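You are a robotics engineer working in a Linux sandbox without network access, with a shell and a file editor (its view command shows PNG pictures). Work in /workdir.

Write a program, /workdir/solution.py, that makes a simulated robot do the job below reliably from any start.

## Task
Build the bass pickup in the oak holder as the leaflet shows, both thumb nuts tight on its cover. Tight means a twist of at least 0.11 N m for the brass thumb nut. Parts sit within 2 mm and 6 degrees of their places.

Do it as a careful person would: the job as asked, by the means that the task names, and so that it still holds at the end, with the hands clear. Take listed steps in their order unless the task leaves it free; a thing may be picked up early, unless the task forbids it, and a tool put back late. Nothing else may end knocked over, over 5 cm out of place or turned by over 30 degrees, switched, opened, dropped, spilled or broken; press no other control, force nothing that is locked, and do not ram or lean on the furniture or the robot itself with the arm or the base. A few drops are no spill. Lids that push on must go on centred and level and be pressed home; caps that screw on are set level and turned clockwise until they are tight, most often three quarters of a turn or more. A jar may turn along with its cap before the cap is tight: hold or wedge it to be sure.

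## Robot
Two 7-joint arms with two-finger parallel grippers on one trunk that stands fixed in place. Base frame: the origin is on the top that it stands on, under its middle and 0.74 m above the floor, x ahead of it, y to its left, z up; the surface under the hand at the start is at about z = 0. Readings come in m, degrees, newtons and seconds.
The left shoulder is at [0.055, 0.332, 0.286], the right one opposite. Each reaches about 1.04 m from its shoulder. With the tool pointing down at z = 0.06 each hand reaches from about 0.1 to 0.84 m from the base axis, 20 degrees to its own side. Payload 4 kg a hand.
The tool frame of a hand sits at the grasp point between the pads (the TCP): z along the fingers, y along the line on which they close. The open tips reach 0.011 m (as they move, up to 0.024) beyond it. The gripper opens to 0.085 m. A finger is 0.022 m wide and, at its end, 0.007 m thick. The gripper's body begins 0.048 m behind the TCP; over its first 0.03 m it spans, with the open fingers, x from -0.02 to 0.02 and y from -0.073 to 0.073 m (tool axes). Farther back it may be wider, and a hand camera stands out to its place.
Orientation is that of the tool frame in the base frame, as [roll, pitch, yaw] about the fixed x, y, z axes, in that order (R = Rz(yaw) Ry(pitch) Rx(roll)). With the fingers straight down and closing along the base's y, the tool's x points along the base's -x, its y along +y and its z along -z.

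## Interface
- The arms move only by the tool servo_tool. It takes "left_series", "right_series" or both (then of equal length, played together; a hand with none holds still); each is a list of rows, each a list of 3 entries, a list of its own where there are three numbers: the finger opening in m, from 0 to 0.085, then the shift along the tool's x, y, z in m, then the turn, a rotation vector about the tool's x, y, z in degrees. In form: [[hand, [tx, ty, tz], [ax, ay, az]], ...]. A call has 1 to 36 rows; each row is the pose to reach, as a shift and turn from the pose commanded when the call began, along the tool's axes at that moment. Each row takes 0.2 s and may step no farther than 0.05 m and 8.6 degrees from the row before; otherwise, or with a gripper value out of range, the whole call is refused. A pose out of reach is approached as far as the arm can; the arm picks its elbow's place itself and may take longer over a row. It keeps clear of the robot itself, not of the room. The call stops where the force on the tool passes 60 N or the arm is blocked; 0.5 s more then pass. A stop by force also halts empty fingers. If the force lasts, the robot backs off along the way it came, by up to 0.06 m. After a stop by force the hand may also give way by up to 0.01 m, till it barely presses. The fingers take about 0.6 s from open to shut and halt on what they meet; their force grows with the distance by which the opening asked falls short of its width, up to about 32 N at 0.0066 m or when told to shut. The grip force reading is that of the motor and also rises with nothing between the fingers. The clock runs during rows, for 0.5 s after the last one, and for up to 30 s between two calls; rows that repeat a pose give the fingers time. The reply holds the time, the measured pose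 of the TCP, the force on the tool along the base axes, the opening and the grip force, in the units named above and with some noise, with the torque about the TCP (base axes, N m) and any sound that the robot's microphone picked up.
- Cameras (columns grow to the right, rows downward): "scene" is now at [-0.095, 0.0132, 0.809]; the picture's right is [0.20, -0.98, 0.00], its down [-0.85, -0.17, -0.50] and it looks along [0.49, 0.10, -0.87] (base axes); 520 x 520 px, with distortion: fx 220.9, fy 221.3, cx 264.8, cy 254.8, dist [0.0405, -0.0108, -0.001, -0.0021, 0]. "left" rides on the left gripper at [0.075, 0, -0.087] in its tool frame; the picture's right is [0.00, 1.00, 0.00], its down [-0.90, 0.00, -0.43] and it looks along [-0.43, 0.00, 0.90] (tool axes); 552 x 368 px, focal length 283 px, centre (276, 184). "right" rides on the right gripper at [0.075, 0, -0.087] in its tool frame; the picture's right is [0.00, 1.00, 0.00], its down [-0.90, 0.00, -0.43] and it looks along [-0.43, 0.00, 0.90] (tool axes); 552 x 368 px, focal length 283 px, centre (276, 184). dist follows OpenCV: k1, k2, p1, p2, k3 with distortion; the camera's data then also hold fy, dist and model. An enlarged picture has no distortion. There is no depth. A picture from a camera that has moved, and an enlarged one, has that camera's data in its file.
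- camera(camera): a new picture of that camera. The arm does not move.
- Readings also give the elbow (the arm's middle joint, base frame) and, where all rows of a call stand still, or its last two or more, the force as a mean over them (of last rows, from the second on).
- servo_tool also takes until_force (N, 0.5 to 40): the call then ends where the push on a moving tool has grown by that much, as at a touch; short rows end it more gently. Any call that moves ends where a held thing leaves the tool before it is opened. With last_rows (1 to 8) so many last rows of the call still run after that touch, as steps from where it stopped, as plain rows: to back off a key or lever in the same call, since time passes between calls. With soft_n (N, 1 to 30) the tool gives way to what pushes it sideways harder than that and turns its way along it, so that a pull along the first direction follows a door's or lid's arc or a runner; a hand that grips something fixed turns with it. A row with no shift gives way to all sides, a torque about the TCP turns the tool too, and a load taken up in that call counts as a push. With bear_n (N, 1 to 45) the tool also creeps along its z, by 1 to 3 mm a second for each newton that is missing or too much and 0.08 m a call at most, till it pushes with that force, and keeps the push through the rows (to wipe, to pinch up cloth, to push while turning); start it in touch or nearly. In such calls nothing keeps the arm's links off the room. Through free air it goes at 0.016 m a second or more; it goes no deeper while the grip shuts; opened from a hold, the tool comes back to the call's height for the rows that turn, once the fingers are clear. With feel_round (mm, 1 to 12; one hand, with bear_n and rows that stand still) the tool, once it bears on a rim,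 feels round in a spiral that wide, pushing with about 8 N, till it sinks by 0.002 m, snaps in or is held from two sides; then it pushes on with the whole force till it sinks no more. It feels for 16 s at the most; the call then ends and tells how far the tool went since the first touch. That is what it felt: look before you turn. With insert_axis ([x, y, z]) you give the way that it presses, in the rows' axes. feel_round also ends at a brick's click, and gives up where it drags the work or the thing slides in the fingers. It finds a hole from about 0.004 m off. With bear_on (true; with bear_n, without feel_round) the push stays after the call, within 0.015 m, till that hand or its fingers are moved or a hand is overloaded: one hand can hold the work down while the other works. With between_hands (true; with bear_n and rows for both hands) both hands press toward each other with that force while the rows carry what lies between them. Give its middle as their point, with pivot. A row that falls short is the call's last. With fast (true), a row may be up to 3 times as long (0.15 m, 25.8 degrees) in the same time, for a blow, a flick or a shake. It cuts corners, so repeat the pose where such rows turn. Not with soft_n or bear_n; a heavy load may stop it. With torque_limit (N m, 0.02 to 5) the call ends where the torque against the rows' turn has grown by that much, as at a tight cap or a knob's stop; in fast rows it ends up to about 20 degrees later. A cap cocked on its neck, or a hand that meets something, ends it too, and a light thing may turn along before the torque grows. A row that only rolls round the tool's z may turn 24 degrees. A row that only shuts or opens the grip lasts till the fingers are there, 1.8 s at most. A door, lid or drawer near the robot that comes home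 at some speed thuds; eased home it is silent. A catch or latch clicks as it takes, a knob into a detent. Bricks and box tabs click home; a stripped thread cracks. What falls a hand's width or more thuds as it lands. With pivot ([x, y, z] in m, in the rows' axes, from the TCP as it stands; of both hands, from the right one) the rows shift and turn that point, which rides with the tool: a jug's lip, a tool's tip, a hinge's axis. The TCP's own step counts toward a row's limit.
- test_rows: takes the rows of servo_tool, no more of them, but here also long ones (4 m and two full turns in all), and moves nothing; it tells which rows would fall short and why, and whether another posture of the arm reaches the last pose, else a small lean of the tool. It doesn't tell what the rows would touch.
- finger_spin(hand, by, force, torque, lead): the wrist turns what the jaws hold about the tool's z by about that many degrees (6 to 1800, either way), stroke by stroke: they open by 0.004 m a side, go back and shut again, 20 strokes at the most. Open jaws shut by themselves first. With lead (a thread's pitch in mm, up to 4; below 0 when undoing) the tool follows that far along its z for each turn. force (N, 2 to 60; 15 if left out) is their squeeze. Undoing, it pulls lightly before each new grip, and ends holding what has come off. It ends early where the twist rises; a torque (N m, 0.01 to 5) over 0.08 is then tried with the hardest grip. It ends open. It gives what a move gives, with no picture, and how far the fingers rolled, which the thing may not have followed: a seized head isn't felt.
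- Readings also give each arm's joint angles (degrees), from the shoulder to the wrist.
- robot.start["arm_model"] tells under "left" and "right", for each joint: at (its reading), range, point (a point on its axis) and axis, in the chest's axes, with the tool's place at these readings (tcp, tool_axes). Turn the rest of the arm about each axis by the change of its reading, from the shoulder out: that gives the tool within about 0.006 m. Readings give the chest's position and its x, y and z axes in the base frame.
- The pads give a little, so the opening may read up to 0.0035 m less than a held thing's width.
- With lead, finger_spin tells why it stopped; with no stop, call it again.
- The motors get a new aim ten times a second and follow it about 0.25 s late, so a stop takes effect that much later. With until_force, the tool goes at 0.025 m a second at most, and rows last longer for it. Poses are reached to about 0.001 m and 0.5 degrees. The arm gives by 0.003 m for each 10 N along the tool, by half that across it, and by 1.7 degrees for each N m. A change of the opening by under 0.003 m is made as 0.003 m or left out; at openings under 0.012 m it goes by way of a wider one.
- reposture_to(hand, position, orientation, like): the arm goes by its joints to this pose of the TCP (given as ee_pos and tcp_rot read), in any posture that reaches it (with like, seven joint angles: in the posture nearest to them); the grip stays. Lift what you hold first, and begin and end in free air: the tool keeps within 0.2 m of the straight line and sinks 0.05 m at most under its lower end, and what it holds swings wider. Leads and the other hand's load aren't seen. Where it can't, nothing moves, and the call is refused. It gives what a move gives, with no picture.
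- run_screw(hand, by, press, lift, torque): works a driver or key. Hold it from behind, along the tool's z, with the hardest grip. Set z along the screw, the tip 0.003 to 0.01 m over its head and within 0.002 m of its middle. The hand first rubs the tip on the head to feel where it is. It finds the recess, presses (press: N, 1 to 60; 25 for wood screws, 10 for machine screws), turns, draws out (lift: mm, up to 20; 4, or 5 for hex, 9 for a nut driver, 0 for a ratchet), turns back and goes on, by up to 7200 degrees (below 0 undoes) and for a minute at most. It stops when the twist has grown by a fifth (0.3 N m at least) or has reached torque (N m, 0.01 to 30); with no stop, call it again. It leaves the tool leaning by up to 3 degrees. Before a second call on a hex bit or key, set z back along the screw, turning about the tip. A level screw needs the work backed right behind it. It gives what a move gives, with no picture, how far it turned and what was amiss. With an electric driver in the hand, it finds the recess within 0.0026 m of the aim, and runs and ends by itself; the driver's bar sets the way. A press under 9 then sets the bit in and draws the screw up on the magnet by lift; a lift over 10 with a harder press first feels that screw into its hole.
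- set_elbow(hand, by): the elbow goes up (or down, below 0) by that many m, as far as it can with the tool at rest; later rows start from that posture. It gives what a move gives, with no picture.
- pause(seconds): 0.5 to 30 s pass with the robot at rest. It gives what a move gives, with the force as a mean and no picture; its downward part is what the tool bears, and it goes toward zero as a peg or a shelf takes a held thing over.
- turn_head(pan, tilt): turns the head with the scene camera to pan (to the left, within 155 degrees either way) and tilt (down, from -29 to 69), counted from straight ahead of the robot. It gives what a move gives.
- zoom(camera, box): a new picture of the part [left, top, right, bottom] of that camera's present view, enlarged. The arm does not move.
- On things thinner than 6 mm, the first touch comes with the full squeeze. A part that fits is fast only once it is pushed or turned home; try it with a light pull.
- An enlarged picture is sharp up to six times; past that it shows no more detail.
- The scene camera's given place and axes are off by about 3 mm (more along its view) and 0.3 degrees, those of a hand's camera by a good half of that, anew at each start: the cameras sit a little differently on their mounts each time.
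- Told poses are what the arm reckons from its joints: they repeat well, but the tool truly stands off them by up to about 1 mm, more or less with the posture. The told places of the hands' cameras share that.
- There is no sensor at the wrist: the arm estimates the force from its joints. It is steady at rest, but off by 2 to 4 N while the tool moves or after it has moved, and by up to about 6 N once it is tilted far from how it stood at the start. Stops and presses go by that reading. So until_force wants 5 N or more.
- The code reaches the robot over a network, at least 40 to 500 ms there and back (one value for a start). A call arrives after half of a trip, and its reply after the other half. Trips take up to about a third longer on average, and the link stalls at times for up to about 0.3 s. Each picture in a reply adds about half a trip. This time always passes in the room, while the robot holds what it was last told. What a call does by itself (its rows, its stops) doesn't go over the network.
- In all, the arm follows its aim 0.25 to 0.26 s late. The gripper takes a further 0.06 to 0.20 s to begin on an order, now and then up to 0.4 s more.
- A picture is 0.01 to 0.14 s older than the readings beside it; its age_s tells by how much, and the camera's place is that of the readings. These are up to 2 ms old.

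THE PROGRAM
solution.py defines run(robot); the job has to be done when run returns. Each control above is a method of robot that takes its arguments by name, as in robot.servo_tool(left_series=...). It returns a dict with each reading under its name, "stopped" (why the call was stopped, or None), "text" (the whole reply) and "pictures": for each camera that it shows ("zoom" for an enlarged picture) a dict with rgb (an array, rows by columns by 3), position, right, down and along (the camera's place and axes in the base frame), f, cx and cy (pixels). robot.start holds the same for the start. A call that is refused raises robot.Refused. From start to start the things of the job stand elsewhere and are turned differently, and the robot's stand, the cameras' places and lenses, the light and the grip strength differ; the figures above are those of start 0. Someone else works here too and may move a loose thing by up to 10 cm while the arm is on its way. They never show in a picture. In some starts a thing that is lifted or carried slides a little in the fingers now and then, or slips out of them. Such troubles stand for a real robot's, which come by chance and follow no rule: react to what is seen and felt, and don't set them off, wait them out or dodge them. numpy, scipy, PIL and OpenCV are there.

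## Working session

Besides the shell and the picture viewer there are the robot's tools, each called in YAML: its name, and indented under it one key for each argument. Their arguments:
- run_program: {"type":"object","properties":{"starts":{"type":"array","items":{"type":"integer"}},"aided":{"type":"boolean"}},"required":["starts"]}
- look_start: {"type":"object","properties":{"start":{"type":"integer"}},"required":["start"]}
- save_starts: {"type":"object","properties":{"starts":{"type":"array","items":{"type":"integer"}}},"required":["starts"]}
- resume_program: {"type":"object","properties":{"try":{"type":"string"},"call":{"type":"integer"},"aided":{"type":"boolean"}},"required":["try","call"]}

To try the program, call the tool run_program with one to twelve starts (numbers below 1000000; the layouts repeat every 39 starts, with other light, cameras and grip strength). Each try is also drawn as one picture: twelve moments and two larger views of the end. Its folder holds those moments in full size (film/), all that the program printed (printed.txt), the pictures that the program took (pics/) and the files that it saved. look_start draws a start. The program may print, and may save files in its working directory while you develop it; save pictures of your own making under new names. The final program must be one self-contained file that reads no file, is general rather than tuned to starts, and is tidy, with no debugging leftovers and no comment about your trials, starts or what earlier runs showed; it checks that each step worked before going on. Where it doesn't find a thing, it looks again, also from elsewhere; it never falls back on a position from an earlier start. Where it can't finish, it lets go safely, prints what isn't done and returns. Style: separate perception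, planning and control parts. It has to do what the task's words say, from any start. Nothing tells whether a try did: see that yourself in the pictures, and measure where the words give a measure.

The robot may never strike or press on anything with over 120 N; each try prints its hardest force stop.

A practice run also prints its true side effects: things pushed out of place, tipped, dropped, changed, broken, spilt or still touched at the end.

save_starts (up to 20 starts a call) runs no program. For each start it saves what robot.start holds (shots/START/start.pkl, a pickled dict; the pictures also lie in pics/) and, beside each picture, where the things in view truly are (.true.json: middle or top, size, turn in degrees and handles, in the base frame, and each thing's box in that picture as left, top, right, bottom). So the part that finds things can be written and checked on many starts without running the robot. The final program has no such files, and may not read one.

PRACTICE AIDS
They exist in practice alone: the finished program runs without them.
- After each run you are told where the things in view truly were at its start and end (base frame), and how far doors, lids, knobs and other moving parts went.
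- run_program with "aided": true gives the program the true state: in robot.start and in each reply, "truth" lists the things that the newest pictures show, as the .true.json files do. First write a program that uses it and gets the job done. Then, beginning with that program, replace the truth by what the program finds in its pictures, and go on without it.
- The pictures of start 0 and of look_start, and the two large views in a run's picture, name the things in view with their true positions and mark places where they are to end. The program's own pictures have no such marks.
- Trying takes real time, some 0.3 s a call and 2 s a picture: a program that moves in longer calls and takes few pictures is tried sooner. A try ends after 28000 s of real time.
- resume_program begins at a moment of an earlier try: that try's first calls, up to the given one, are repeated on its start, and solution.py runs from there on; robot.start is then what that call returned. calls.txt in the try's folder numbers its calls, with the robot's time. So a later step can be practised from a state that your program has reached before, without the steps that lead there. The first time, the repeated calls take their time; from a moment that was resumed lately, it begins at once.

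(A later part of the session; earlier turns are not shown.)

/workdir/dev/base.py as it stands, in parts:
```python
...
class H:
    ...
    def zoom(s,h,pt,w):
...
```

```bash
cd /workdir && cat src/10_geometry.py src/20_drawings.py src/40_kinematics.py
```

```text
"""Builds the bass pickup in its oak holder, in the order of the leaflet.

Lengths are millimetres and angles degrees; metres appear only where the robot is spoken to.
Poses are 4 x 4 matrices. The file has these parts:

    geometry and drawings   shapes of the parts, the hand and the bench
    perception              finding things in pictures and measuring their poses
    planning                kinematics, clearance, routes and grasps
    control                 calls to the robot
    the job                 the steps of the leaflet, each with its checks
"""
import itertools
from dataclasses import dataclass, field

import cv2
import numpy as np
from scipy import ndimage
from scipy.optimize import least_squares
from scipy.spatial.transform import Rotation

# ======================================================================================
# Geometry
# ======================================================================================


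def shift(x=0.0, y=0.0, z=0.0):
    pose = np.eye(4)
    pose[:3, 3] = x, y, z
    return pose


def turn(x=0.0, y=0.0, z=0.0):
    """The pose that is turned by a rotation vector."""
    pose = np.eye(4)
    pose[:3, :3] = cv2.Rodrigues(np.radians([x, y, z]))[0]
    return pose


def inverse(pose):
    return np.linalg.inv(pose)


def apply(pose, points):
    return np.asarray(points, float) @ pose[:3, :3].T + pose[:3, 3]


def rotation_vector(pose):
    return Rotation.from_matrix(pose[..., :3, :3]).as_rotvec(degrees=True)


def heading(pose):
    """The direction of the pose's x axis, seen from above."""
    return np.degrees(np.arctan2(pose[1, 0], pose[0, 0]))


def apart(a, b):
    """The level distance between two poses."""
    return np.hypot(*(a[:2, 3] - b[:2, 3]))


def norm(vectors):
    return np.linalg.norm(vectors, axis=-1)


def unit(vectors):
    return vectors / np.maximum(norm(vectors), 1e-9)[..., None]


def wrap(angle, period=360.0):
    return (angle + period / 2) % period - period / 2


@dataclass
class Solid:
    """A block whose upright edges are rounded; rounded all the way it is a cylinder."""
    pose: np.ndarray
    half: np.ndarray
    radius: float = 0.0

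    def moved(self, pose):
        return Solid(pose @ self.pose, self.half, self.radius)


def block(xs, ys, zs, radius=0.0):
    spans = np.array([xs, ys, zs], float)
    return Solid(shift(*spans.mean(1)), np.ptp(spans, axis=1) / 2, radius)


def cylinder(x, y, zs, radius):
    return block((x - radius, x + radius), (y - radius, y + radius), zs, radius)


def distances(points, solids):
    """Signed distances from points (..., 3) to each of the solids, as (..., solids)."""
    poses = np.array([s.pose for s in solids], 'f4')
    radius = np.array([s.radius for s in solids], 'f4')
    half = np.array([s.half for s in solids], 'f4')
    points = np.asarray(points, 'f4')
    x, y, z = (abs(points @ poses[:, :3, i].T - (poses[:, :3, i] * poses[:, :3, 3]).sum(1)) - half[:, i]
               for i in range(3))

    def corner(a, b):
        return np.sqrt(np.maximum(a, 0) ** 2 + np.maximum(b, 0) ** 2) + np.minimum(np.maximum(a, b), 0)

    return corner(corner(x + radius, y + radius) - radius, z)


def between_poses(a, b, share):
    pose = a @ turn(*rotation_vector(inverse(a) @ b) * share)
    pose[:3, 3] = a[:3, 3] + share * (b[:3, 3] - a[:3, 3])
    return pose


# ======================================================================================
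# Drawings: the hand
# ======================================================================================

WIDE_OPEN = 85.0


def finger_reach(gap):
    """How far the fingertips stand beyond the tool point."""
    return float(np.interp(gap, [0, 15, 25, 40, 55, 70, 85], [24.1, 24.3, 23.8, 22.6, 19.9, 16.1, 10.8]))


def hand_balls(gap):
    """Balls (x, y, z, radius) that wrap the hand, in the tool frame."""
    tip, pad = finger_reach(gap), gap / 2
    finger = [(x, pad + y, tip, 0) for x in (-11, 11) for y in (0, 7)]
    finger += [(x, pad + 3.5, tip - 3.5, 3.5) for x in (-7, 0, 7)]
    finger += [(x, pad + 7, tip - back, 7) for x in (-5, 5) for back in (12, 22, 32)]
    finger += [(0, y, z, r) for y, z, r in np.linspace((pad + 14, tip - 44, 15), (max(50, pad + 14), -64, 20), 3)]
    body = [(0, y, -69, 21) for y in (-25, 0, 25)] + [(0, 0, z, 40) for z in (-105, -140, -180)]
    body += [(80, 0, -98, 27), (48, 0, -105, 20), (-35, 0, -99, 24)] + [(57, y, -151, 21) for y in (-29, 0, 29)]
    return np.vstack([finger, np.multiply(finger, [1, -1, 1, 1]), body])


# ======================================================================================
# Planning: kinematics, clearance and routes
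# ======================================================================================


class Kinematics:
    """One arm, described standing straight up with all joints at zero."""

    def __init__(self, model, chest):
        self.limits = np.array(model['range'], float)
        self.points = apply(chest, np.multiply(model['point'], 1000))
        self.axes = unit(np.array(model['axis'])) @ chest[:3, :3].T
        tool = shift(*np.multiply(model['tcp'], 1000))
        tool[:3, :3] = Rotation.from_matrix(np.transpose(model['tool_axes'])).as_matrix()
        links = self.links(-np.array(model['at']))
        self.points, self.axes = self.joints(links)
        self.tool = links[-1] @ chest @ tool
        self.shoulder = np.r_[self.points[0, :2], self.points[1, 2]]

    def links(self, q):
        """How each link is moved from the upright arm, for joint angles (..., 7)."""
        angle = np.radians(q)[..., None, None]
        cross = np.cross(np.eye(3), self.axes[:, None])
        spin = np.eye(3) + np.sin(angle) * cross + (1 - np.cos(angle)) * (cross @ cross)
        links = np.zeros(np.shape(q) + (4, 4))
        links[..., :3, :3] = spin
        links[..., :3, 3] = self.points - (spin @ self.points[..., None])[..., 0]
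        links[..., 3, 3] = 1
        for i in range(1, 7):
            links[..., i, :, :] = links[..., i - 1, :, :] @ links[..., i, :, :]
        return links

    def joints(self, links):
        spin = links[..., :3, :3]
        return (spin @ self.points[..., None])[..., 0] + links[..., :3, 3], (spin @ self.axes[..., None])[..., 0]

    def forward(self, q):
        return self.links(q)[..., -1, :, :] @ self.tool

    def slack(self, q):
        """Degrees left to the nearest joint limit or to a stretched elbow."""
        low = self.limits[:, 0] + [0, 0, 0, 15, 0, 0, 0]
        return np.minimum(q - low, self.limits[:, 1] - q).min(-1)

    def converge(self, q, target, rounds=3):
        """The postures nearest to q (n, 7) with the tool at the target, and which of them got there."""
        for left in range(rounds, -1, -1):
            links = self.links(q)
            tool = links[:, -1] @ self.tool
            twist = Rotation.from_matrix(target[..., :3, :3] @ tool[:, :3, :3].swapaxes(1, 2)).as_rotvec()
            error = np.c_[target[..., :3, 3] - tool[:, :3, 3], 300 * twist]
            if not left:
                return q, norm(error) < 0.5
            points, axes = self.joints(links)
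            jacobian = np.concatenate([np.cross(axes, tool[:, None, :3, 3] - points), 300 * axes], 2)
            gram = jacobian.swapaxes(1, 2) @ jacobian + 4 * np.eye(6)
            q = q + np.degrees(jacobian @ np.linalg.solve(gram, error[..., None]))[..., 0]

    def postures(self, target):
        """Postures that reach the target, with the elbow at steps round its circle."""
        upper, fore = np.diff(self.points[[1, 3, 5], 2])
        span = target[:3, 3] - (self.tool[2, 3] - self.points[5, 2]) * target[:3, 2] - self.shoulder
        length = norm(span)
        if not 220 < length < upper + fore - 5:
            return np.zeros((0, 7))
        along = (upper ** 2 - fore ** 2 + length ** 2) / (2 * length)
        side = unit(np.cross([0, 0, 1], span))
        swivel = np.radians(np.arange(-60, 61, 10))[:, None]
        elbow = along * span / length + np.sqrt(upper ** 2 - along ** 2) * (
            np.cos(swivel) * np.cross(span / length, side) + np.sin(swivel) * side)
        first, second = unit(elbow), unit(span - elbow)
        hinge = unit(np.cross(first, second))
        bend = np.degrees(np.arccos((first * second).sum(1)))

        def frames(axis):
            return np.stack([np.cross(hinge, axis), hinge, axis], 2)

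        def both_ways(m):
            angles = np.degrees([np.arctan2(m[:, 1, 2], m[:, 0, 2]), np.arccos(m[:, 2, 2].clip(-1, 1)),
                                 np.arctan2(m[:, 2, 1], -m[:, 2, 0])]).T
            return angles, angles * [1, -1, 1] + [180, 0, 180]

        wrist = frames(second).swapaxes(1, 2) @ target[:3, :3] @ self.tool[:3, :3].T
        q = np.vstack([np.c_[a, bend, b] for a in both_ways(frames(first)) for b in both_ways(wrist)])
        q = wrap(q * np.sign(self.axes.sum(1)))
        q = q[self.slack(q) > 0]
        if not len(q):
            return q
        q, reached = self.converge(q, target)
        return q[reached & (self.slack(q) > JOINT_SLACK)]


JOINT_SLACK = 3.0
LEVERS = np.array([800, 900, 550, 600, 320, 330, 110]) * np.pi / 180  # sweep of the arm per degree of a joint

# Balls that wrap the arm: joints before it, height above the shoulder, offset outward, radius.
ARM_BALLS = np.array([
    (0, -255, 0, 50), (0, -205, 0, 50), (0, -155, 0, 50), (1, -110, 0, 52), (1, -60, -12, 56), (1, 0, -28, 55),
    (2, 0, 32, 55), (2, 60, 24, 54), (2, 120, 12, 52), (2, 180, 10, 52), (3, 240, 10, 54), (3, 300, 12, 54),
    (3, 360, 24, 54), (3, 421, 32, 55), (4, 421, -24, 55), (4, 480, -14, 52), (4, 540, 0, 44), (4, 590, 0, 42),
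    (4, 640, 0, 42), (5, 690, 12, 42), (5, 735, 16, 44), (6, 735, -16, 44), (6, 780, -12, 42), (6, 830, 0, 40)])


class Arm:
    """What the planner knows of an arm: its shape, its posture and what it holds."""

    def __init__(self, name, model, chest):
        self.name = name
        self.kinematics = Kinematics(model, chest)
        self.side = np.sign(self.kinematics.shoulder[1])
        self.q = np.array(model['at'], float)
        self.tool = self.aim = self.kinematics.forward(self.q)
        self.gap = self.asked_gap = WIDE_OPEN
        self.force = np.zeros(3)
        self.rest = np.array([0.0, -20, 0, 62, 0, 30, 0])

    def balls(self, q, hand):
        """Centres (..., n, 3) and radii of the arm's balls, followed by those of the hand."""
        links = self.kinematics.links(q)
        frames = np.concatenate([np.broadcast_to(np.eye(4), links[..., :1, :, :].shape), links], -3)
        frames = frames[..., ARM_BALLS[:, 0], :3, :]
        upright = self.kinematics.shoulder + np.c_[0 * ARM_BALLS[:, 1], self.side * ARM_BALLS[:, 2], ARM_BALLS[:, 1]]
        arm = (frames[..., :3] @ upright[..., None])[..., 0] + frames[..., 3]
        tool = links[..., -1, :, :] @ self.kinematics.tool
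        placed = hand[:, :3] @ tool[..., :3, :3].swapaxes(-1, -2) + tool[..., None, :3, 3]
        return np.concatenate([arm, placed], -2), np.r_[ARM_BALLS[:, 3], hand[:, 3]]


class Space:
    """The room in which one arm, with given balls at its hand, can move while the other stands still."""

    def __init__(self, arm, hand, solids, other, other_q):
        self.arm, self.hand, self.solids = arm, hand, solids
        self.kinematics = arm.kinematics
        centres, radii = other.balls(other_q, hand_balls(WIDE_OPEN))
        self.other = centres[radii > 12], radii[radii > 12]
        self.moving = np.r_[ARM_BALLS[:, 0] > 1, np.ones(len(hand), bool)]
        self.outer = np.r_[ARM_BALLS[:, 1] > 600, np.ones(len(hand), bool)]
        self.inner = np.r_[ARM_BALLS[:, 1] < 200, np.zeros(len(hand), bool)]

    def clearance(self, q):
        return self.gaps(q).min(1)

    def gaps(self, q):
        """For postures (n, 7): the room beyond the safety margins to each solid, to the arm itself,
        to the other arm and to the edge of the elbow-up postures, which are those that the robot keeps to."""
        centres, radii = self.arm.balls(q, self.hand)
        centres = centres.astype('f4')
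        padded = radii * 1.15

        def between(chosen, others, other_radii):
            a = centres[:, chosen]
            squares = (a ** 2).sum(-1)[..., None] + (others ** 2).sum(-1)[..., None, :] - 2 * a @ others.swapaxes(-1, -2)
            return (np.sqrt(np.maximum(squares, 0)) - padded[chosen, None] - other_radii).min((1, 2))

        room = (distances(centres[:, self.moving], self.solids) - padded[self.moving, None]).min(1)
        own = between(self.outer, centres[:, self.inner], radii[self.inner] + 8)
        other = between(self.moving & (radii > 6), self.other[0].astype('f4'), self.other[1] + 15)
        shoulder, elbow, wrist = (centres[:, np.flatnonzero(ARM_BALLS[:, 1] == z)].mean(1) for z in (0, 421, 735))
        line = unit(wrist - shoulder)
        outward = unit(np.cross(line, np.cross(elbow - shoulder, line)))
        upward = outward[:, 2] / np.hypot(line[:, 0], line[:, 1])
        return np.c_[room, own, other, 400 * (upward - np.cos(np.radians(62))), elbow[:, 0] + 130]

    def descents(self, q, start, end):
        """Follows the straight line from start to end from the postures q, as the servo would.
        Gives the postures at the end and the least clearance and joint slack on the way."""
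        steps = int(norm(end[:3, 3] - start[:3, 3]) // 30) + 1
        room, slack = self.clearance(q), self.kinematics.slack(q)
        for share in np.arange(1, steps + 1) / steps:
            q, reached = self.kinematics.converge(q, between_poses(start, end, share), 2)
            room = np.where(reached, np.minimum(room, self.clearance(q)), -np.inf)
            slack = np.minimum(slack, self.kinematics.slack(q))
        return q, room, slack

    def free(self, a, b, least):
        shares = np.linspace(0, 1, int(abs(b - a) @ LEVERS / 18) + 2)[:, None]
        return all((self.gaps(a + part * (b - a)) >= least).all() for part in (shares[::6], shares))

    def level_route(self, a, b, least, depth=3):
        """A direct route, propped up by postures at the height of its ends wherever it would sag."""
        if self.free(a, b, least):
            return [b]
        if not depth:
            return None
        start, middle, end = self.kinematics.forward(np.array([a, (a + b) / 2, b]))
        raised = middle.copy()
        raised[2, 3] = max(middle[2, 3], (start[2, 3] + end[2, 3]) / 2) + 12
        (q,), (reached,) = self.kinematics.converge((a + b)[None] / 2, raised, 5)
        if not reached or self.kinematics.slack(q) < JOINT_SLACK or (self.gaps(q[None]) < least).any():
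            return None
        first = self.level_route(a, q, least, depth - 1)
        second = first and self.level_route(q, b, least, depth - 1)
        return second and first + second

    def searched_route(self, a, b, least):
        """A route found by growing random trees from both ends, then shortened."""
        random = np.random.default_rng(0)
        low, high = self.kinematics.limits.T + np.array([[20], [-8]])
        trees = [([a], [-1]), ([b], [-1])]

        def grow(tree, goal, steps):
            nodes, parents = tree
            at = int(norm((np.array(nodes) - goal) * LEVERS).argmin())
            for _ in range(steps):
                way = goal - nodes[at]
                share = min(1.0, 250 / max(norm(way * LEVERS), 1e-6))
                if not self.free(nodes[at], nodes[at] + share * way, least):
                    break
                nodes.append(nodes[at] + share * way)
                parents.append(at)
                at = len(nodes) - 1
                if share == 1:
                    return at, True
            return at, False

        def branch(tree, at):
            return [] if at < 0 else branch(tree, tree[1][at]) + [tree[0][at]]

        for attempt in range(1500):
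            one, other = trees[attempt % 2], trees[1 - attempt % 2]
            goal = random.normal(a + random.random() * (b - a), random.uniform(15, 70)).clip(low, high)
            tip, _ = grow(one, goal, 3)
            meeting, met = grow(other, one[0][tip], 30)
            if met:
                path = branch(one, tip) + branch(other, meeting)[-2::-1]
                return self.shortened(path[::-1] if attempt % 2 else path, least, random)[1:]
        return None

    def shortened(self, path, least, random):
        for _ in range(60):
            if len(path) < 3:
                break
            i, j = np.sort(random.choice(len(path) - 1, 2, replace=False))
            a, b = (path[k] + random.random() * (path[k + 1] - path[k]) for k in (i, j))
            if self.free(a, b, least):
                path = path[:i + 1] + [a, b] + path[j + 1:]
        kept = [0]
        while kept[-1] < len(path) - 1:
            kept.append(next(j for j in range(len(path) - 1, kept[-1], -1)
                             if j == kept[-1] + 1 or self.free(path[kept[-1]], path[j], least)))
        return [path[i] for i in kept]

    def hops(self, a, b):
        """Splits a move until the tool stays near a straight line, so that the robot takes it as it is."""
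        places = self.kinematics.forward(np.linspace(a, b, 13))[:, :3, 3]
        bulge = norm(places - np.linspace(places[0], places[-1], 13)).max()
        if bulge < 130 and places[:, 2].min() > places[[0, -1], 2].min() - 30 and abs(b - a).max() < 170:
            return [b]
        return self.hops(a, (a + b) / 2) + self.hops((a + b) / 2, b)

    def route(self, a, b):
        """Postures that lead from a to b in joint-straight hops, or None."""
        least = np.minimum(0, self.gaps(np.array([a, b])).min(0) - 0.5)
        path = self.level_route(a, b, least) or self.searched_route(a, b, least)
        return path and [q for start, end in zip([a] + path, path) for q in self.hops(start, end)]
```

```bash
cd /workdir && cat dev/survey0.py dev/rec.py dev/lib.py dev/load.py dev/sheet.py
```

```text
def told_pose(position, angles):
    pose = shift(*np.multiply(position, 1000))
    pose[:3, :3] = Rotation.from_euler('xyz', angles, degrees=True).as_matrix()
    return pose
def proj(p,P):
    P=np.asarray(P)/1000-p['position'];a=P@p['right'];b=P@p['down'];c=np.maximum(P@p['along'],1e-3);x=a/c;y=b/c
    if 'dist' in p:
        k1,k2,p1,p2,k3=p['dist'];r=np.minimum(x*x+y*y,4);g=1+k1*r+k2*r*r+k3*r**3
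        x,y=x*g+2*p1*x*y+p2*(r+2*x*x),y*g+p1*(r+2*y*y)+2*p2*x*y
    return np.stack([p['cx']+p['f']*x,p['cy']+p.get('fy',p['f'])*y],-1)
def run(robot):
    st=robot.start
    chest=shift(*np.multiply(st['chest position'],1000)); chest[:3,:3]=np.array(st['chest axes']).T
    A={h:Arm(h,st['arm_model'][h],chest) for h in('left','right')}
    B=3000; t=[0]
    def go(h,o,q):
        a=A[h];c,r=a.balls(a.q,hand_balls(85))
        solids=[block((-220,20),(-45,45),(0,900)),block((-B,B),(max(440,(c[:,1]+r).max()+10),B),(-B,B)),block((640,B),(-B,B),(-B,B)),block((470,B),(-B,B),(-B,290)),block((130,B),(-B,B),(-B,210)),block((-B,B),(-B,B),(-B,100)),block((-B,B),(-B,B),(1200,B)),block((-B,-650),(-B,B),(-B,B))]
        sp=Space(a,hand_balls(85),solids,A[o],A[o].q)
        if q.ndim==2:
            Q=a.kinematics.postures(q);Q=Q[sp.clearance(Q)>0];q=Q[norm(Q-a.q).argmin()]
        for w in sp.route(a.q,q):
            T=a.kinematics.forward(w)
            r=robot.reposture_to(hand=h,position=(T[:3,3]/1000).tolist(),orientation=Rotation.from_matrix(T[:3,:3]).as_euler('xyz',degrees=True).tolist(),like=w.tolist())
            q1=np.array(r[h+'_joint angles'])
            if abs(q1-w).max()>10 or r['stopped']: print(h,'dq',abs(w-a.q).max().round(),'dt',round(r['time']-t[0],1),'err',(q1-w).round(1),r['stopped'],[l for l in r['text'].split('\n') if 'lean' in l or 'press' in l])
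            t[0]=r['time']; a.q=q1
    go('left','right',A['left'].rest); go('right','left',A['right'].rest)
    p=robot.camera(camera='scene')['pictures']['scene']
    X,Y=np.meshgrid(np.arange(200,450,3.),np.arange(-150,800,3.),indexing='ij')
    uv=(proj(p,np.stack([X,Y,X*0+18],-1))-.5).astype('f4');im=np.log(cv2.remap(p['rgb'],uv[...,0],uv[...,1],1)+5.)
    im-=np.median(im.reshape(-1,3),0)
    m=((im[...,0]-im[...,2]>0.45)&(im[...,0]>-0.45)&(im[...,0]-im[...,1]<0.5)).astype('f4')
    s=cv2.blur(m,(57,23))-0.7*cv2.blur(m,(75,41));i,j=np.unravel_index(s.argmax(),s.shape);hx,hy=X[i,j],Y[i,j]
    robot.note('holder',x=hx,y=hy)
    for x0,x1 in((-20,250),(200,440),(390,650)):
        for y0,y1 in((hy-390,hy+30),(hy-30,hy+385)):
            uv=proj(p,[[x,y,z] for x in(x0,x1) for y in(y0,y1) for z in(0,30)]);c=(uv.min(0)+uv.max(0))/2;w=max(44,np.ptp(uv,axis=0).max()/2);c=c.clip(w,520-w)
            robot.zoom(camera='scene',box=[float(v) for v in (*(c-w),*(c+w))])
    if abs(st['left_ee_pos'][0]-0.3057)<2e-4:
        a=A['right'];rng=np.random.default_rng(0)
        solids=[block((-220,20),(-45,45),(0,900)),block((600,B),(-B,B),(-B,B)),block((130,B),(-B,B),(-B,290)),block((-B,B),(-B,B),(-B,100)),block((-B,B),(-B,B),(1200,B))]
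        sp=Space(a,hand_balls(85),solids,A['left'],A['left'].q)
        Q=rng.uniform(*a.kinematics.limits.T,(60000,7));Q=Q[a.kinematics.slack(Q)>8];T=a.kinematics.forward(Q)
        for tg in((-60,0,750),(0,0,150)):
            c=T[:,:3,3]+T[:,:3,:3]@[75,0,-87];d=T[:,:3,:3]@[-.43,0,.9];v=tg-c
            ok=((unit(v)*d).sum(1)>.96)&(norm(v)>280)&(norm(v)<650)&(unit(v)[:,1]>.75)
            q=Q[ok];q=q[sp.clearance(q)>5];go('right','left',q[norm(q-a.q).argmin()]);robot.camera(camera='right')
        go('right','left',a.rest)
    robot.turn_head(pan=0,tilt=-25)


# ---- development recorder (not part of the final program) ----
import pickle as _pk, time as _tm, traceback as _tb
import cv2 as _cv
class _Rec:
    def __init__(s, robot):
        s._r = robot; s.start = robot.start; s.Refused = robot.Refused; s.n = 0
        s.f = open('rec.pkl', 'wb'); s.t0 = _tm.time(); s._put('start', {}, robot.start)
    def _put(s, name, kw, r):
        r = dict(r); pics = {}
        for k, p in r.get('pictures', {}).items():
            p = dict(p); p['rgb'] = _cv.imencode('.jpg', p['rgb'][..., ::-1], [1, 97, _cv.IMWRITE_JPEG_SAMPLING_FACTOR, _cv.IMWRITE_JPEG_SAMPLING_FACTOR_444])[1].tobytes(); pics[k] = p
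        r['pictures'] = pics
        _pk.dump((s.n, name, kw, r, _tm.time() - s.t0), s.f); s.f.flush()
    def note(s, name, **kw):
        _pk.dump((s.n, 'note:' + name, kw, {'pictures': {}}, _tm.time() - s.t0), s.f); s.f.flush()
    def __getattr__(s, name):
        fn = getattr(s._r, name)
        def call(**kw):
            try:
                r = fn(**kw)
            except s.Refused as e:
                s.note('refused', call=name, why=str(e)); raise
            s.n += 1; s._put(name, kw, r)
            return r
        return call
_run = run
def run(robot):
    global REC
    REC = _Rec(robot)
    try:
        _run(REC)
    except Exception:
        print(_tb.format_exc())
    print('real time', round(_tm.time() - REC.t0), 'cpu', round(_tm.process_time()))
import glob as _g,sys,pickle,time
sys.path.insert(0,'/workdir/dev')
from load import *
for _f in sorted(_g.glob('/workdir/src/*.py')): exec(compile(open(_f).read(),_f,'exec'))
np.set_printoptions(precision=1,suppress=True,linewidth=170)
def arms(st):
    chest=shift(*np.multiply(st['chest position'],1000)); chest[:3,:3]=np.array(st['chest axes']).T
    return {h:Arm(h,st['arm_model'][h],chest) for h in('left','right')}
import pickle,cv2,numpy as np,glob
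def load(run):
    if isinstance(run,int) or str(run).isdigit(): run=glob.glob('/workdir/runs/%03d_*'%int(run))[0]
    fn=glob.glob(run+'/**/rec.pkl',recursive=True)[0]
    out=[]
    with open(fn,'rb') as f:
        while True:
            try: out.append(pickle.load(f))
            except Exception: break
    return out
def pic(r,k=None):
    p=dict(r['pictures'][k] if k else list(r['pictures'].values())[0])
    p['rgb']=np.ascontiguousarray(cv2.imdecode(np.frombuffer(p['rgb'],np.uint8),1)[...,::-1]); return p
import sys,glob,cv2,numpy as np,os
# usage: sheet.py out cols scale files...
out,cols,sc=sys.argv[1],int(sys.argv[2]),float(sys.argv[3])
ims=[]
for f in sys.argv[4:]:
    im=cv2.imread(f)
    if im is None: continue
    im=cv2.resize(im,(int(552*sc),int(368*sc)),interpolation=cv2.INTER_AREA if sc<1 else cv2.INTER_CUBIC)
    cv2.putText(im,os.path.basename(f)[:-4],(3,14),0,0.5,(0,255,255),1); ims.append(im)
while len(ims)%cols: ims.append(ims[0]*0)
cv2.imwrite(out,np.vstack([np.hstack(ims[i:i+cols]) for i in range(0,len(ims),cols)]))
```

```bash
cd /workdir && ls runs runs/011_start0 runs/011_start0/pics runs/006* runs/006*/pics | head -150; cat dev/meas.py; cat dev/base.py
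```

```text
runs:
003_start0
004_start0
005_start0
006_start0
007_start0
008_start0
009_start0
009_start1
009_start2
009_start3
010_start1
010_start2
011_start0
011_start16
011_start2
011_start27
011_start4
011_start5
012_start1
012_start10
012_start11
012_start12
012_start13
012_start14
012_start15
012_start3
012_start6
012_start7
012_start8
012_start9

runs/006_start0:
calls.txt
film
film.png
pics
printed.txt
rec.pkl
solution.py

runs/006_start0/pics:
000_left.json
000_left.png
000_right.json
000_right.png
000_scene.json
000_scene.png
002_zoom.json
002_zoom.png
003_left.json
003_left.png
006_zoom.json
006_zoom.png
007_left.json
007_left.png
009_zoom.json
009_zoom.png
010_left.json
010_left.png
013_zoom.json
013_zoom.png
014_left.json
014_left.png
052_zoom.json
052_zoom.png
054_zoom.json
054_zoom.png
057_zoom.json
057_zoom.png
059_zoom.json
059_zoom.png
062_zoom.json
062_zoom.png
064_zoom.json
064_zoom.png
065_zoom.json
065_zoom.png
066_zoom.json
066_zoom.png
069_zoom.json
069_zoom.png
070_zoom.json
070_zoom.png
071_zoom.json
071_zoom.png
073_zoom.json
073_zoom.png
074_zoom.json
074_zoom.png
075_zoom.json
075_zoom.png
078_zoom.json
078_zoom.png
079_zoom.json
079_zoom.png
080_zoom.json
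080_zoom.png
082_zoom.json
082_zoom.png
083_zoom.json
083_zoom.png
084_zoom.json
084_zoom.png
087_zoom.json
087_zoom.png
090_zoom.json
090_zoom.png
092_zoom.json
092_zoom.png
095_zoom.json
095_zoom.png
097_zoom.json
097_zoom.png
100_zoom.json
100_zoom.png
102_zoom.json
102_zoom.png
105_zoom.json
105_zoom.png
107_zoom.json
107_zoom.png
109_zoom.json
109_zoom.png
112_zoom.json
112_zoom.png
114_zoom.json
114_zoom.png
117_zoom.json
117_zoom.png
119_zoom.json
119_zoom.png
121_zoom.json
121_zoom.png
125_zoom.json
125_zoom.png
127_zoom.json
127_zoom.png
129_zoom.json
129_zoom.png
132_zoom.json
132_zoom.png

runs/011_start0:
calls.txt
film
film.png
pics
printed.txt
rec.pkl
import sys; sys.path.insert(0,'/workdir/dev')
from load import *
from scipy.spatial.transform import Rotation as Rot
from scipy.optimize import least_squares
from scipy import ndimage as ndi
def rz(a): a=np.radians(a); return np.array([[np.cos(a),-np.sin(a),0],[np.sin(a),np.cos(a),0],[0,0,1]])
class V:
    def __init__(s,p):
        s.p=p; s.im=cv2.GaussianBlur(np.sqrt(p['rgb'].astype('f4')+4),(0,0),0.8); s.A=np.array([p['right'],p['down'],p['along']]).T; s.A=Rot.from_matrix(s.A).as_matrix(); s.c=np.array(p['position'])
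    def proj(s,P,cal):
        A=s.A@Rot.from_rotvec(cal[3:],degrees=True).as_matrix(); c=s.c+s.A@cal[:3]/1000
        q=(P-c)@A; return np.stack([s.p['cx']+s.p['f']*q[...,0]/q[...,2],s.p['cy']+s.p['f']*q[...,1]/q[...,2]],-1)
    def ortho(s,cal,c,yaw,z,L,W,res=0.2):
        a=np.arange(-L/2,L/2,res)+res/2;b=-(np.arange(-W/2,W/2,res)+res/2);A,B=np.meshgrid(a,b)
        P=(np.stack([A,B,A*0+z],-1)@rz(yaw).T+[c[0],c[1],0])/1000; uv=s.proj(P,cal).astype('f4')-.5
        return cv2.remap(s.p['rgb'],uv[...,0],uv[...,1],1)
def seg(a,b,n=12):
    a,b=np.array(a,float),np.array(b,float);t=(np.arange(n)+.5)/n; d=(b-a)/np.linalg.norm(b-a)
    return np.c_[a+t[:,None]*(b-a),np.tile(d,(n,1))]
def circ(x,y,z,r,n=16,a0=0,a1=360):
    t=np.radians(a0+(a1-a0)*(np.arange(n)+.5)/n); return np.c_[x+r*np.cos(t),y+r*np.sin(t),t*0+z,-np.sin(t),np.cos(t),t*0]
def fit(groups,par,free,radii=(2.5,1.2,.6,.4,.4),draw=None):
    # groups: list of (views, modelfn(par)->Nx6 in world mm)
    calk=['cx','cy','cz','ax','ay','az']
    def cal(p): return np.array([p[k] for k in calk])
    for rad in radii:
        obs=[]
        for gi,(views,fn) in enumerate(groups):
            M=fn(par)
            for v in views:
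                uv=v.proj(M[:,:3]/1000,cal(par)); t=v.proj((M[:,:3]+M[:,3:]*.1)/1000,cal(par))-uv
                t/=np.linalg.norm(t,axis=1)[:,None]; n=np.c_[t[:,1],-t[:,0]]
                sc=v.p['f']/np.linalg.norm(M[:,:3]/1000-v.c,axis=1).mean()/1000; R=max(2.5,rad*sc); d=np.arange(-R-1,R+1.01,.5)
                S=uv[:,None]+d[None,:,None]*n[:,None]-.5
                pr=sum(cv2.remap(v.im,(S[...,0]+k*t[:,:1]).astype('f4'),(S[...,1]+k*t[:,1:]).astype('f4'),1) for k in(-2,0,2))/3
                g=np.linalg.norm(pr[:,2:]-pr[:,:-2],axis=2); d=d[1:-1]; i=g[:,1:-1].argmax(1)+1; j=np.arange(len(i))
                a,b,c=g[j,i-1],g[j,i],g[j,i+1]; off=d[i]+.25*(a-c)/np.minimum(a-2*b+c,-1e-6)
                ok=(b>0.2)&(b>=a)&(b>=c)&(uv[:,0]>R+3)&(uv[:,0]<549-R)&(uv[:,1]>R+3)&(uv[:,1]<365-R)
                obs.append((gi,v,ok,uv+off[:,None]*n,n,sc))
        def res(x):
            p=dict(par);p.update(zip(free,x)); Ms=[fn(p) for _,fn in groups]
            return np.concatenate([(((v.proj(Ms[gi][:,:3]/1000,cal(p))-e)*n).sum(1)/sc)[ok] for gi,v,ok,e,n,sc in obs])
        r=least_squares(res,[par[k] for k in free],loss='cauchy',f_scale=rad/4,max_nfev=25); par.update(zip(free,r.x))
    print({k:round(float(par[k]),2) for k in free},'med',np.median(abs(r.fun)).round(3),len(r.fun))
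    if draw:
        ims=[]
        for gi,v,ok,e,n,sc in obs:
            im=np.clip((v.p['rgb']/255.)**.7*255,0,255).astype('u1')
            for u in v.proj(groups[gi][1](par)[:,:3]/1000,cal(par)):
                if abs(u).max()<2000: cv2.circle(im,tuple(((u-.5)*16).astype(int).tolist()),16,(0,255,0),-1,cv2.LINE_AA,4)
            ims.append(im)
        while len(ims)%3: ims.append(ims[0]*0)
        cv2.imwrite(draw,np.vstack([np.hstack(ims[i:i+3]) for i in range(0,len(ims),3)])[...,::-1])
    return par
def place(M,x,y,a): R=rz(a); return np.c_[M[:,:3]@R.T+[x,y,0],M[:,3:]@R.T]
def views(run):
    out={};key=None
    for n,name,kw,r,t in load(run):
        if name=='note:view': key=tuple(kw['c'][:2])
        if name=='zoom' and key: out.setdefault(key,[]).append(V(pic(r)))
    return out
import numpy as np, pickle
from scipy.spatial.transform import Rotation as Rot
def rpy(a): return Rot.from_euler('xyz',a,degrees=True).as_matrix()
def down(yaw=0,tilt=0):
    return Rot.from_euler('z',yaw,degrees=True).as_matrix()@np.diag([-1.,1,-1])@Rot.from_euler('y',tilt,degrees=True).as_matrix()
CAM=np.array([0.075,0,-0.087])
class H:
    def __init__(s,robot):
        s.r=robot; s.last=robot.start; s.gap={'left':0.085,'right':0.085}; s.log=[]; s.cmd={h:s.pose(h) for h in('left','right')}
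    def pose(s,h): return np.array(s.last[h+'_ee_pos']),rpy(s.last[h+'_tcp_rot'])
    def go(s,h,p,R=None,gap=None,step=0.04,hold=0,**kw):
        p0,R0=s.cmd[h]
        if R is None:R=R0
        if gap is not None: s.gap[h]=gap
        t=R0.T@(np.array(p)-p0); w=Rot.from_matrix(R0.T@R).as_rotvec(degrees=True)
        n=int(max(1,np.ceil(np.linalg.norm(t)/step),np.ceil(np.linalg.norm(w)/8)))
        rows=[[s.gap[h],list(map(float,t*i/n)),list(map(float,w*i/n))] for i in range(1,n+1)]
        rows+=rows[-1:]*hold
        s.last=s.r.servo_tool(**{h+'_series':rows},**kw)
        p1,R1=s.pose(h); s.cmd[h]=(np.array(p),R) if not s.last['stopped'] else (p1,R1)
        print('go',h,np.round(p,4),'err',np.round((p1-p)*1000,1),np.round(Rot.from_matrix(R.T@R1).as_rotvec(degrees=True),1),s.last['stopped'],s.last[h+'_force'],s.last[h+'_finger_gap'],s.last[h+'_gripper_force'],s.last[h+'_joint angles'])
        extra=[l for l in s.last['text'].split('\n') if not l.startswith(('left_','right_','chest','head','time','left joints','right joints'))]
        if extra: print('   ',extra)
        return s.last
    def cam(s,h):
        r=s.r.camera(camera=h); s.pic=r['pictures'][h]; return s.pic
    def zoom(s,h,pt,w):
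        p,R=s.pose(h); c=p+R@CAM
        A=R@np.array([[0,1,0],[-.9025,0,-.4306],[-.4306,0,.9025]]).T
        q=A.T@(np.array(pt)-c); u=276+283.2*q[0]/q[2]; v=184+283.2*q[1]/q[2]
        hw=min(276,max(46,283.2*w/2/q[2])); hh=hw*2/3
        u=np.clip(u,hw,552-hw); v=np.clip(v,hh,368-hh)
        r=s.r.zoom(camera=h,box=[float(x) for x in (u-hw,v-hh,u+hw,v+hh)])
        return r['pictures']['zoom']
```

View /workdir/start0/pics/000_scene.png

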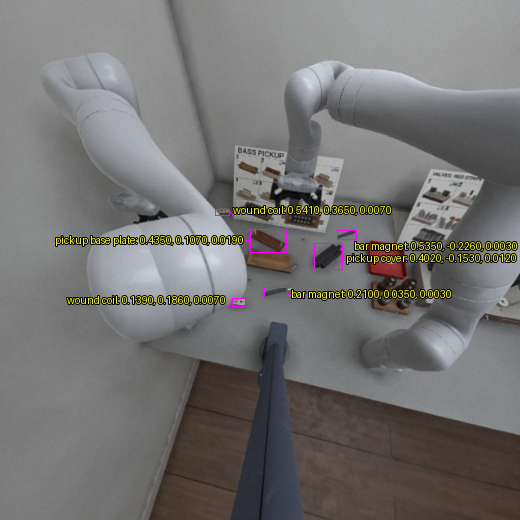

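View /workdir/start0/pics/000_right.png

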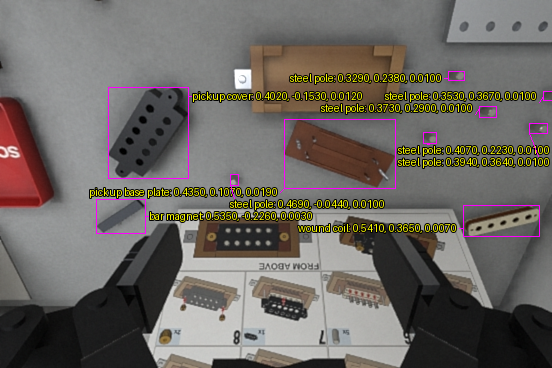

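```bash
cd /workdir && ls runs/011_start0/pics runs/007_start0/pics | tr '\n' ' '; python3 - <<'E'
import cv2,glob,numpy as np
fs=sorted(glob.glob('runs/011_start0/pics/*zoom.png'))
ims=[cv2.imread(f) for f in fs]
cv2.imwrite('pics/s0.png',np.vstack([np.hstack([ims[5],ims[4]]),np.hstack([ims[3],ims[2]]),np.hstack([ims[1],ims[0]])]))
E
```

```text
runs/007_start0/pics: 000_left.json 000_left.png 000_right.json 000_right.png 000_scene.json 000_scene.png 007_right.json 007_right.png 011_right.json 011_right.png 013_right.json 013_right.png 017_right.json 017_right.png 023_right.json 023_right.png 026_right.json 026_right.png 029_right.json 029_right.png 032_right.json 032_right.png 038_right.json 038_right.png 042_right.json 042_right.png 044_right.json 044_right.png 048_right.json 048_right.png 054_right.json 054_right.png 058_right.json 058_right.png 060_right.json 060_right.png 064_right.json 064_right.png 070_right.json 070_right.png 074_right.json 074_right.png 076_right.json 076_right.png 080_right.json 080_right.png 086_right.json 086_right.png 089_right.json 089_right.png 092_right.json 092_right.png 095_right.json 095_right.png 101_right.json 101_right.png 105_right.json 105_right.png 107_right.json 107_right.png 111_right.json 111_right.png 117_right.json 117_right.png 120_right.json 120_right.png 123_right.json 123_right.png 126_right.json 126_right.png 129_right.json 129_right.png 132_right.json 132_right.png 135_right.json 135_right.png 137_zoom.json 137_zoom.png  runs/011_start0/pics: 000_left.json 000_left.png 000_right.json 000_right.png 000_scene.json 000_scene.png 007_scene.json 007_scene.png 008_zoom.json 008_zoom.png 009_zoom.json 009_zoom.png 010_zoom.json 010_zoom.png 011_zoom.json 011_zoom.png 012_zoom.json 012_zoom.png 013_zoom.json 013_zoom.png 
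```

View /workdir/pics/s0.png

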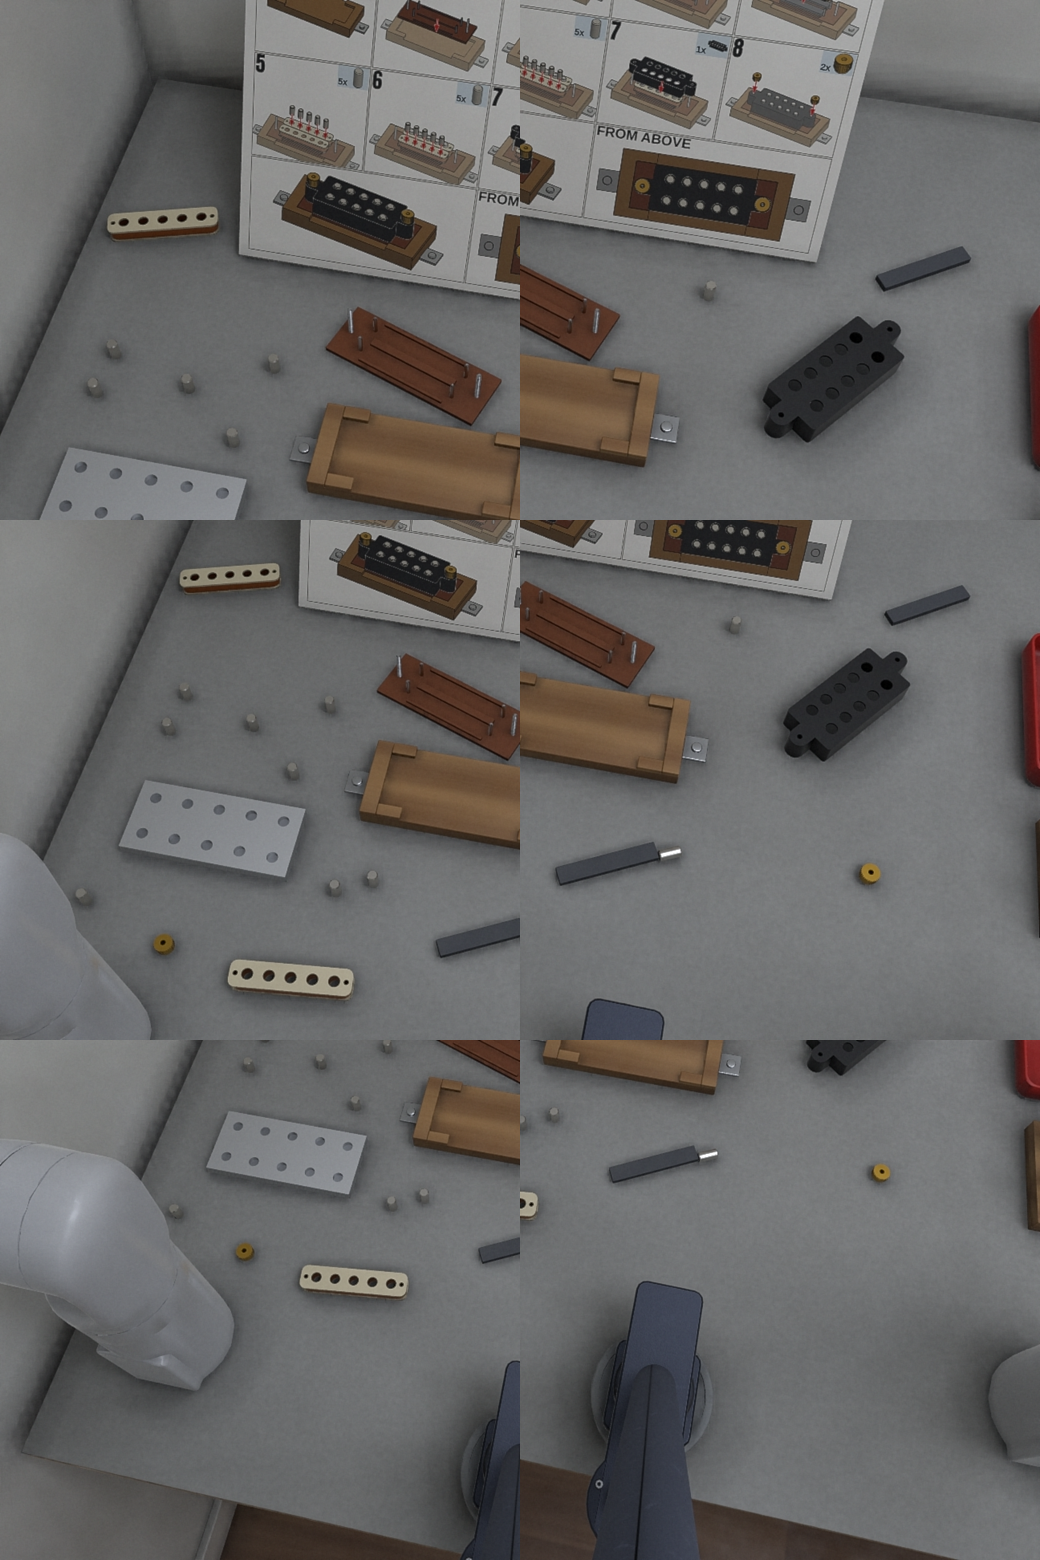

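```bash
cd /workdir && python3 dev/sheet.py pics/s1.png 3 1 runs/007_start0/pics/{007,011,013,023,029,054,060,076,086,089,092,095,117,120,132}_right.png
```

```text
(no output)
```

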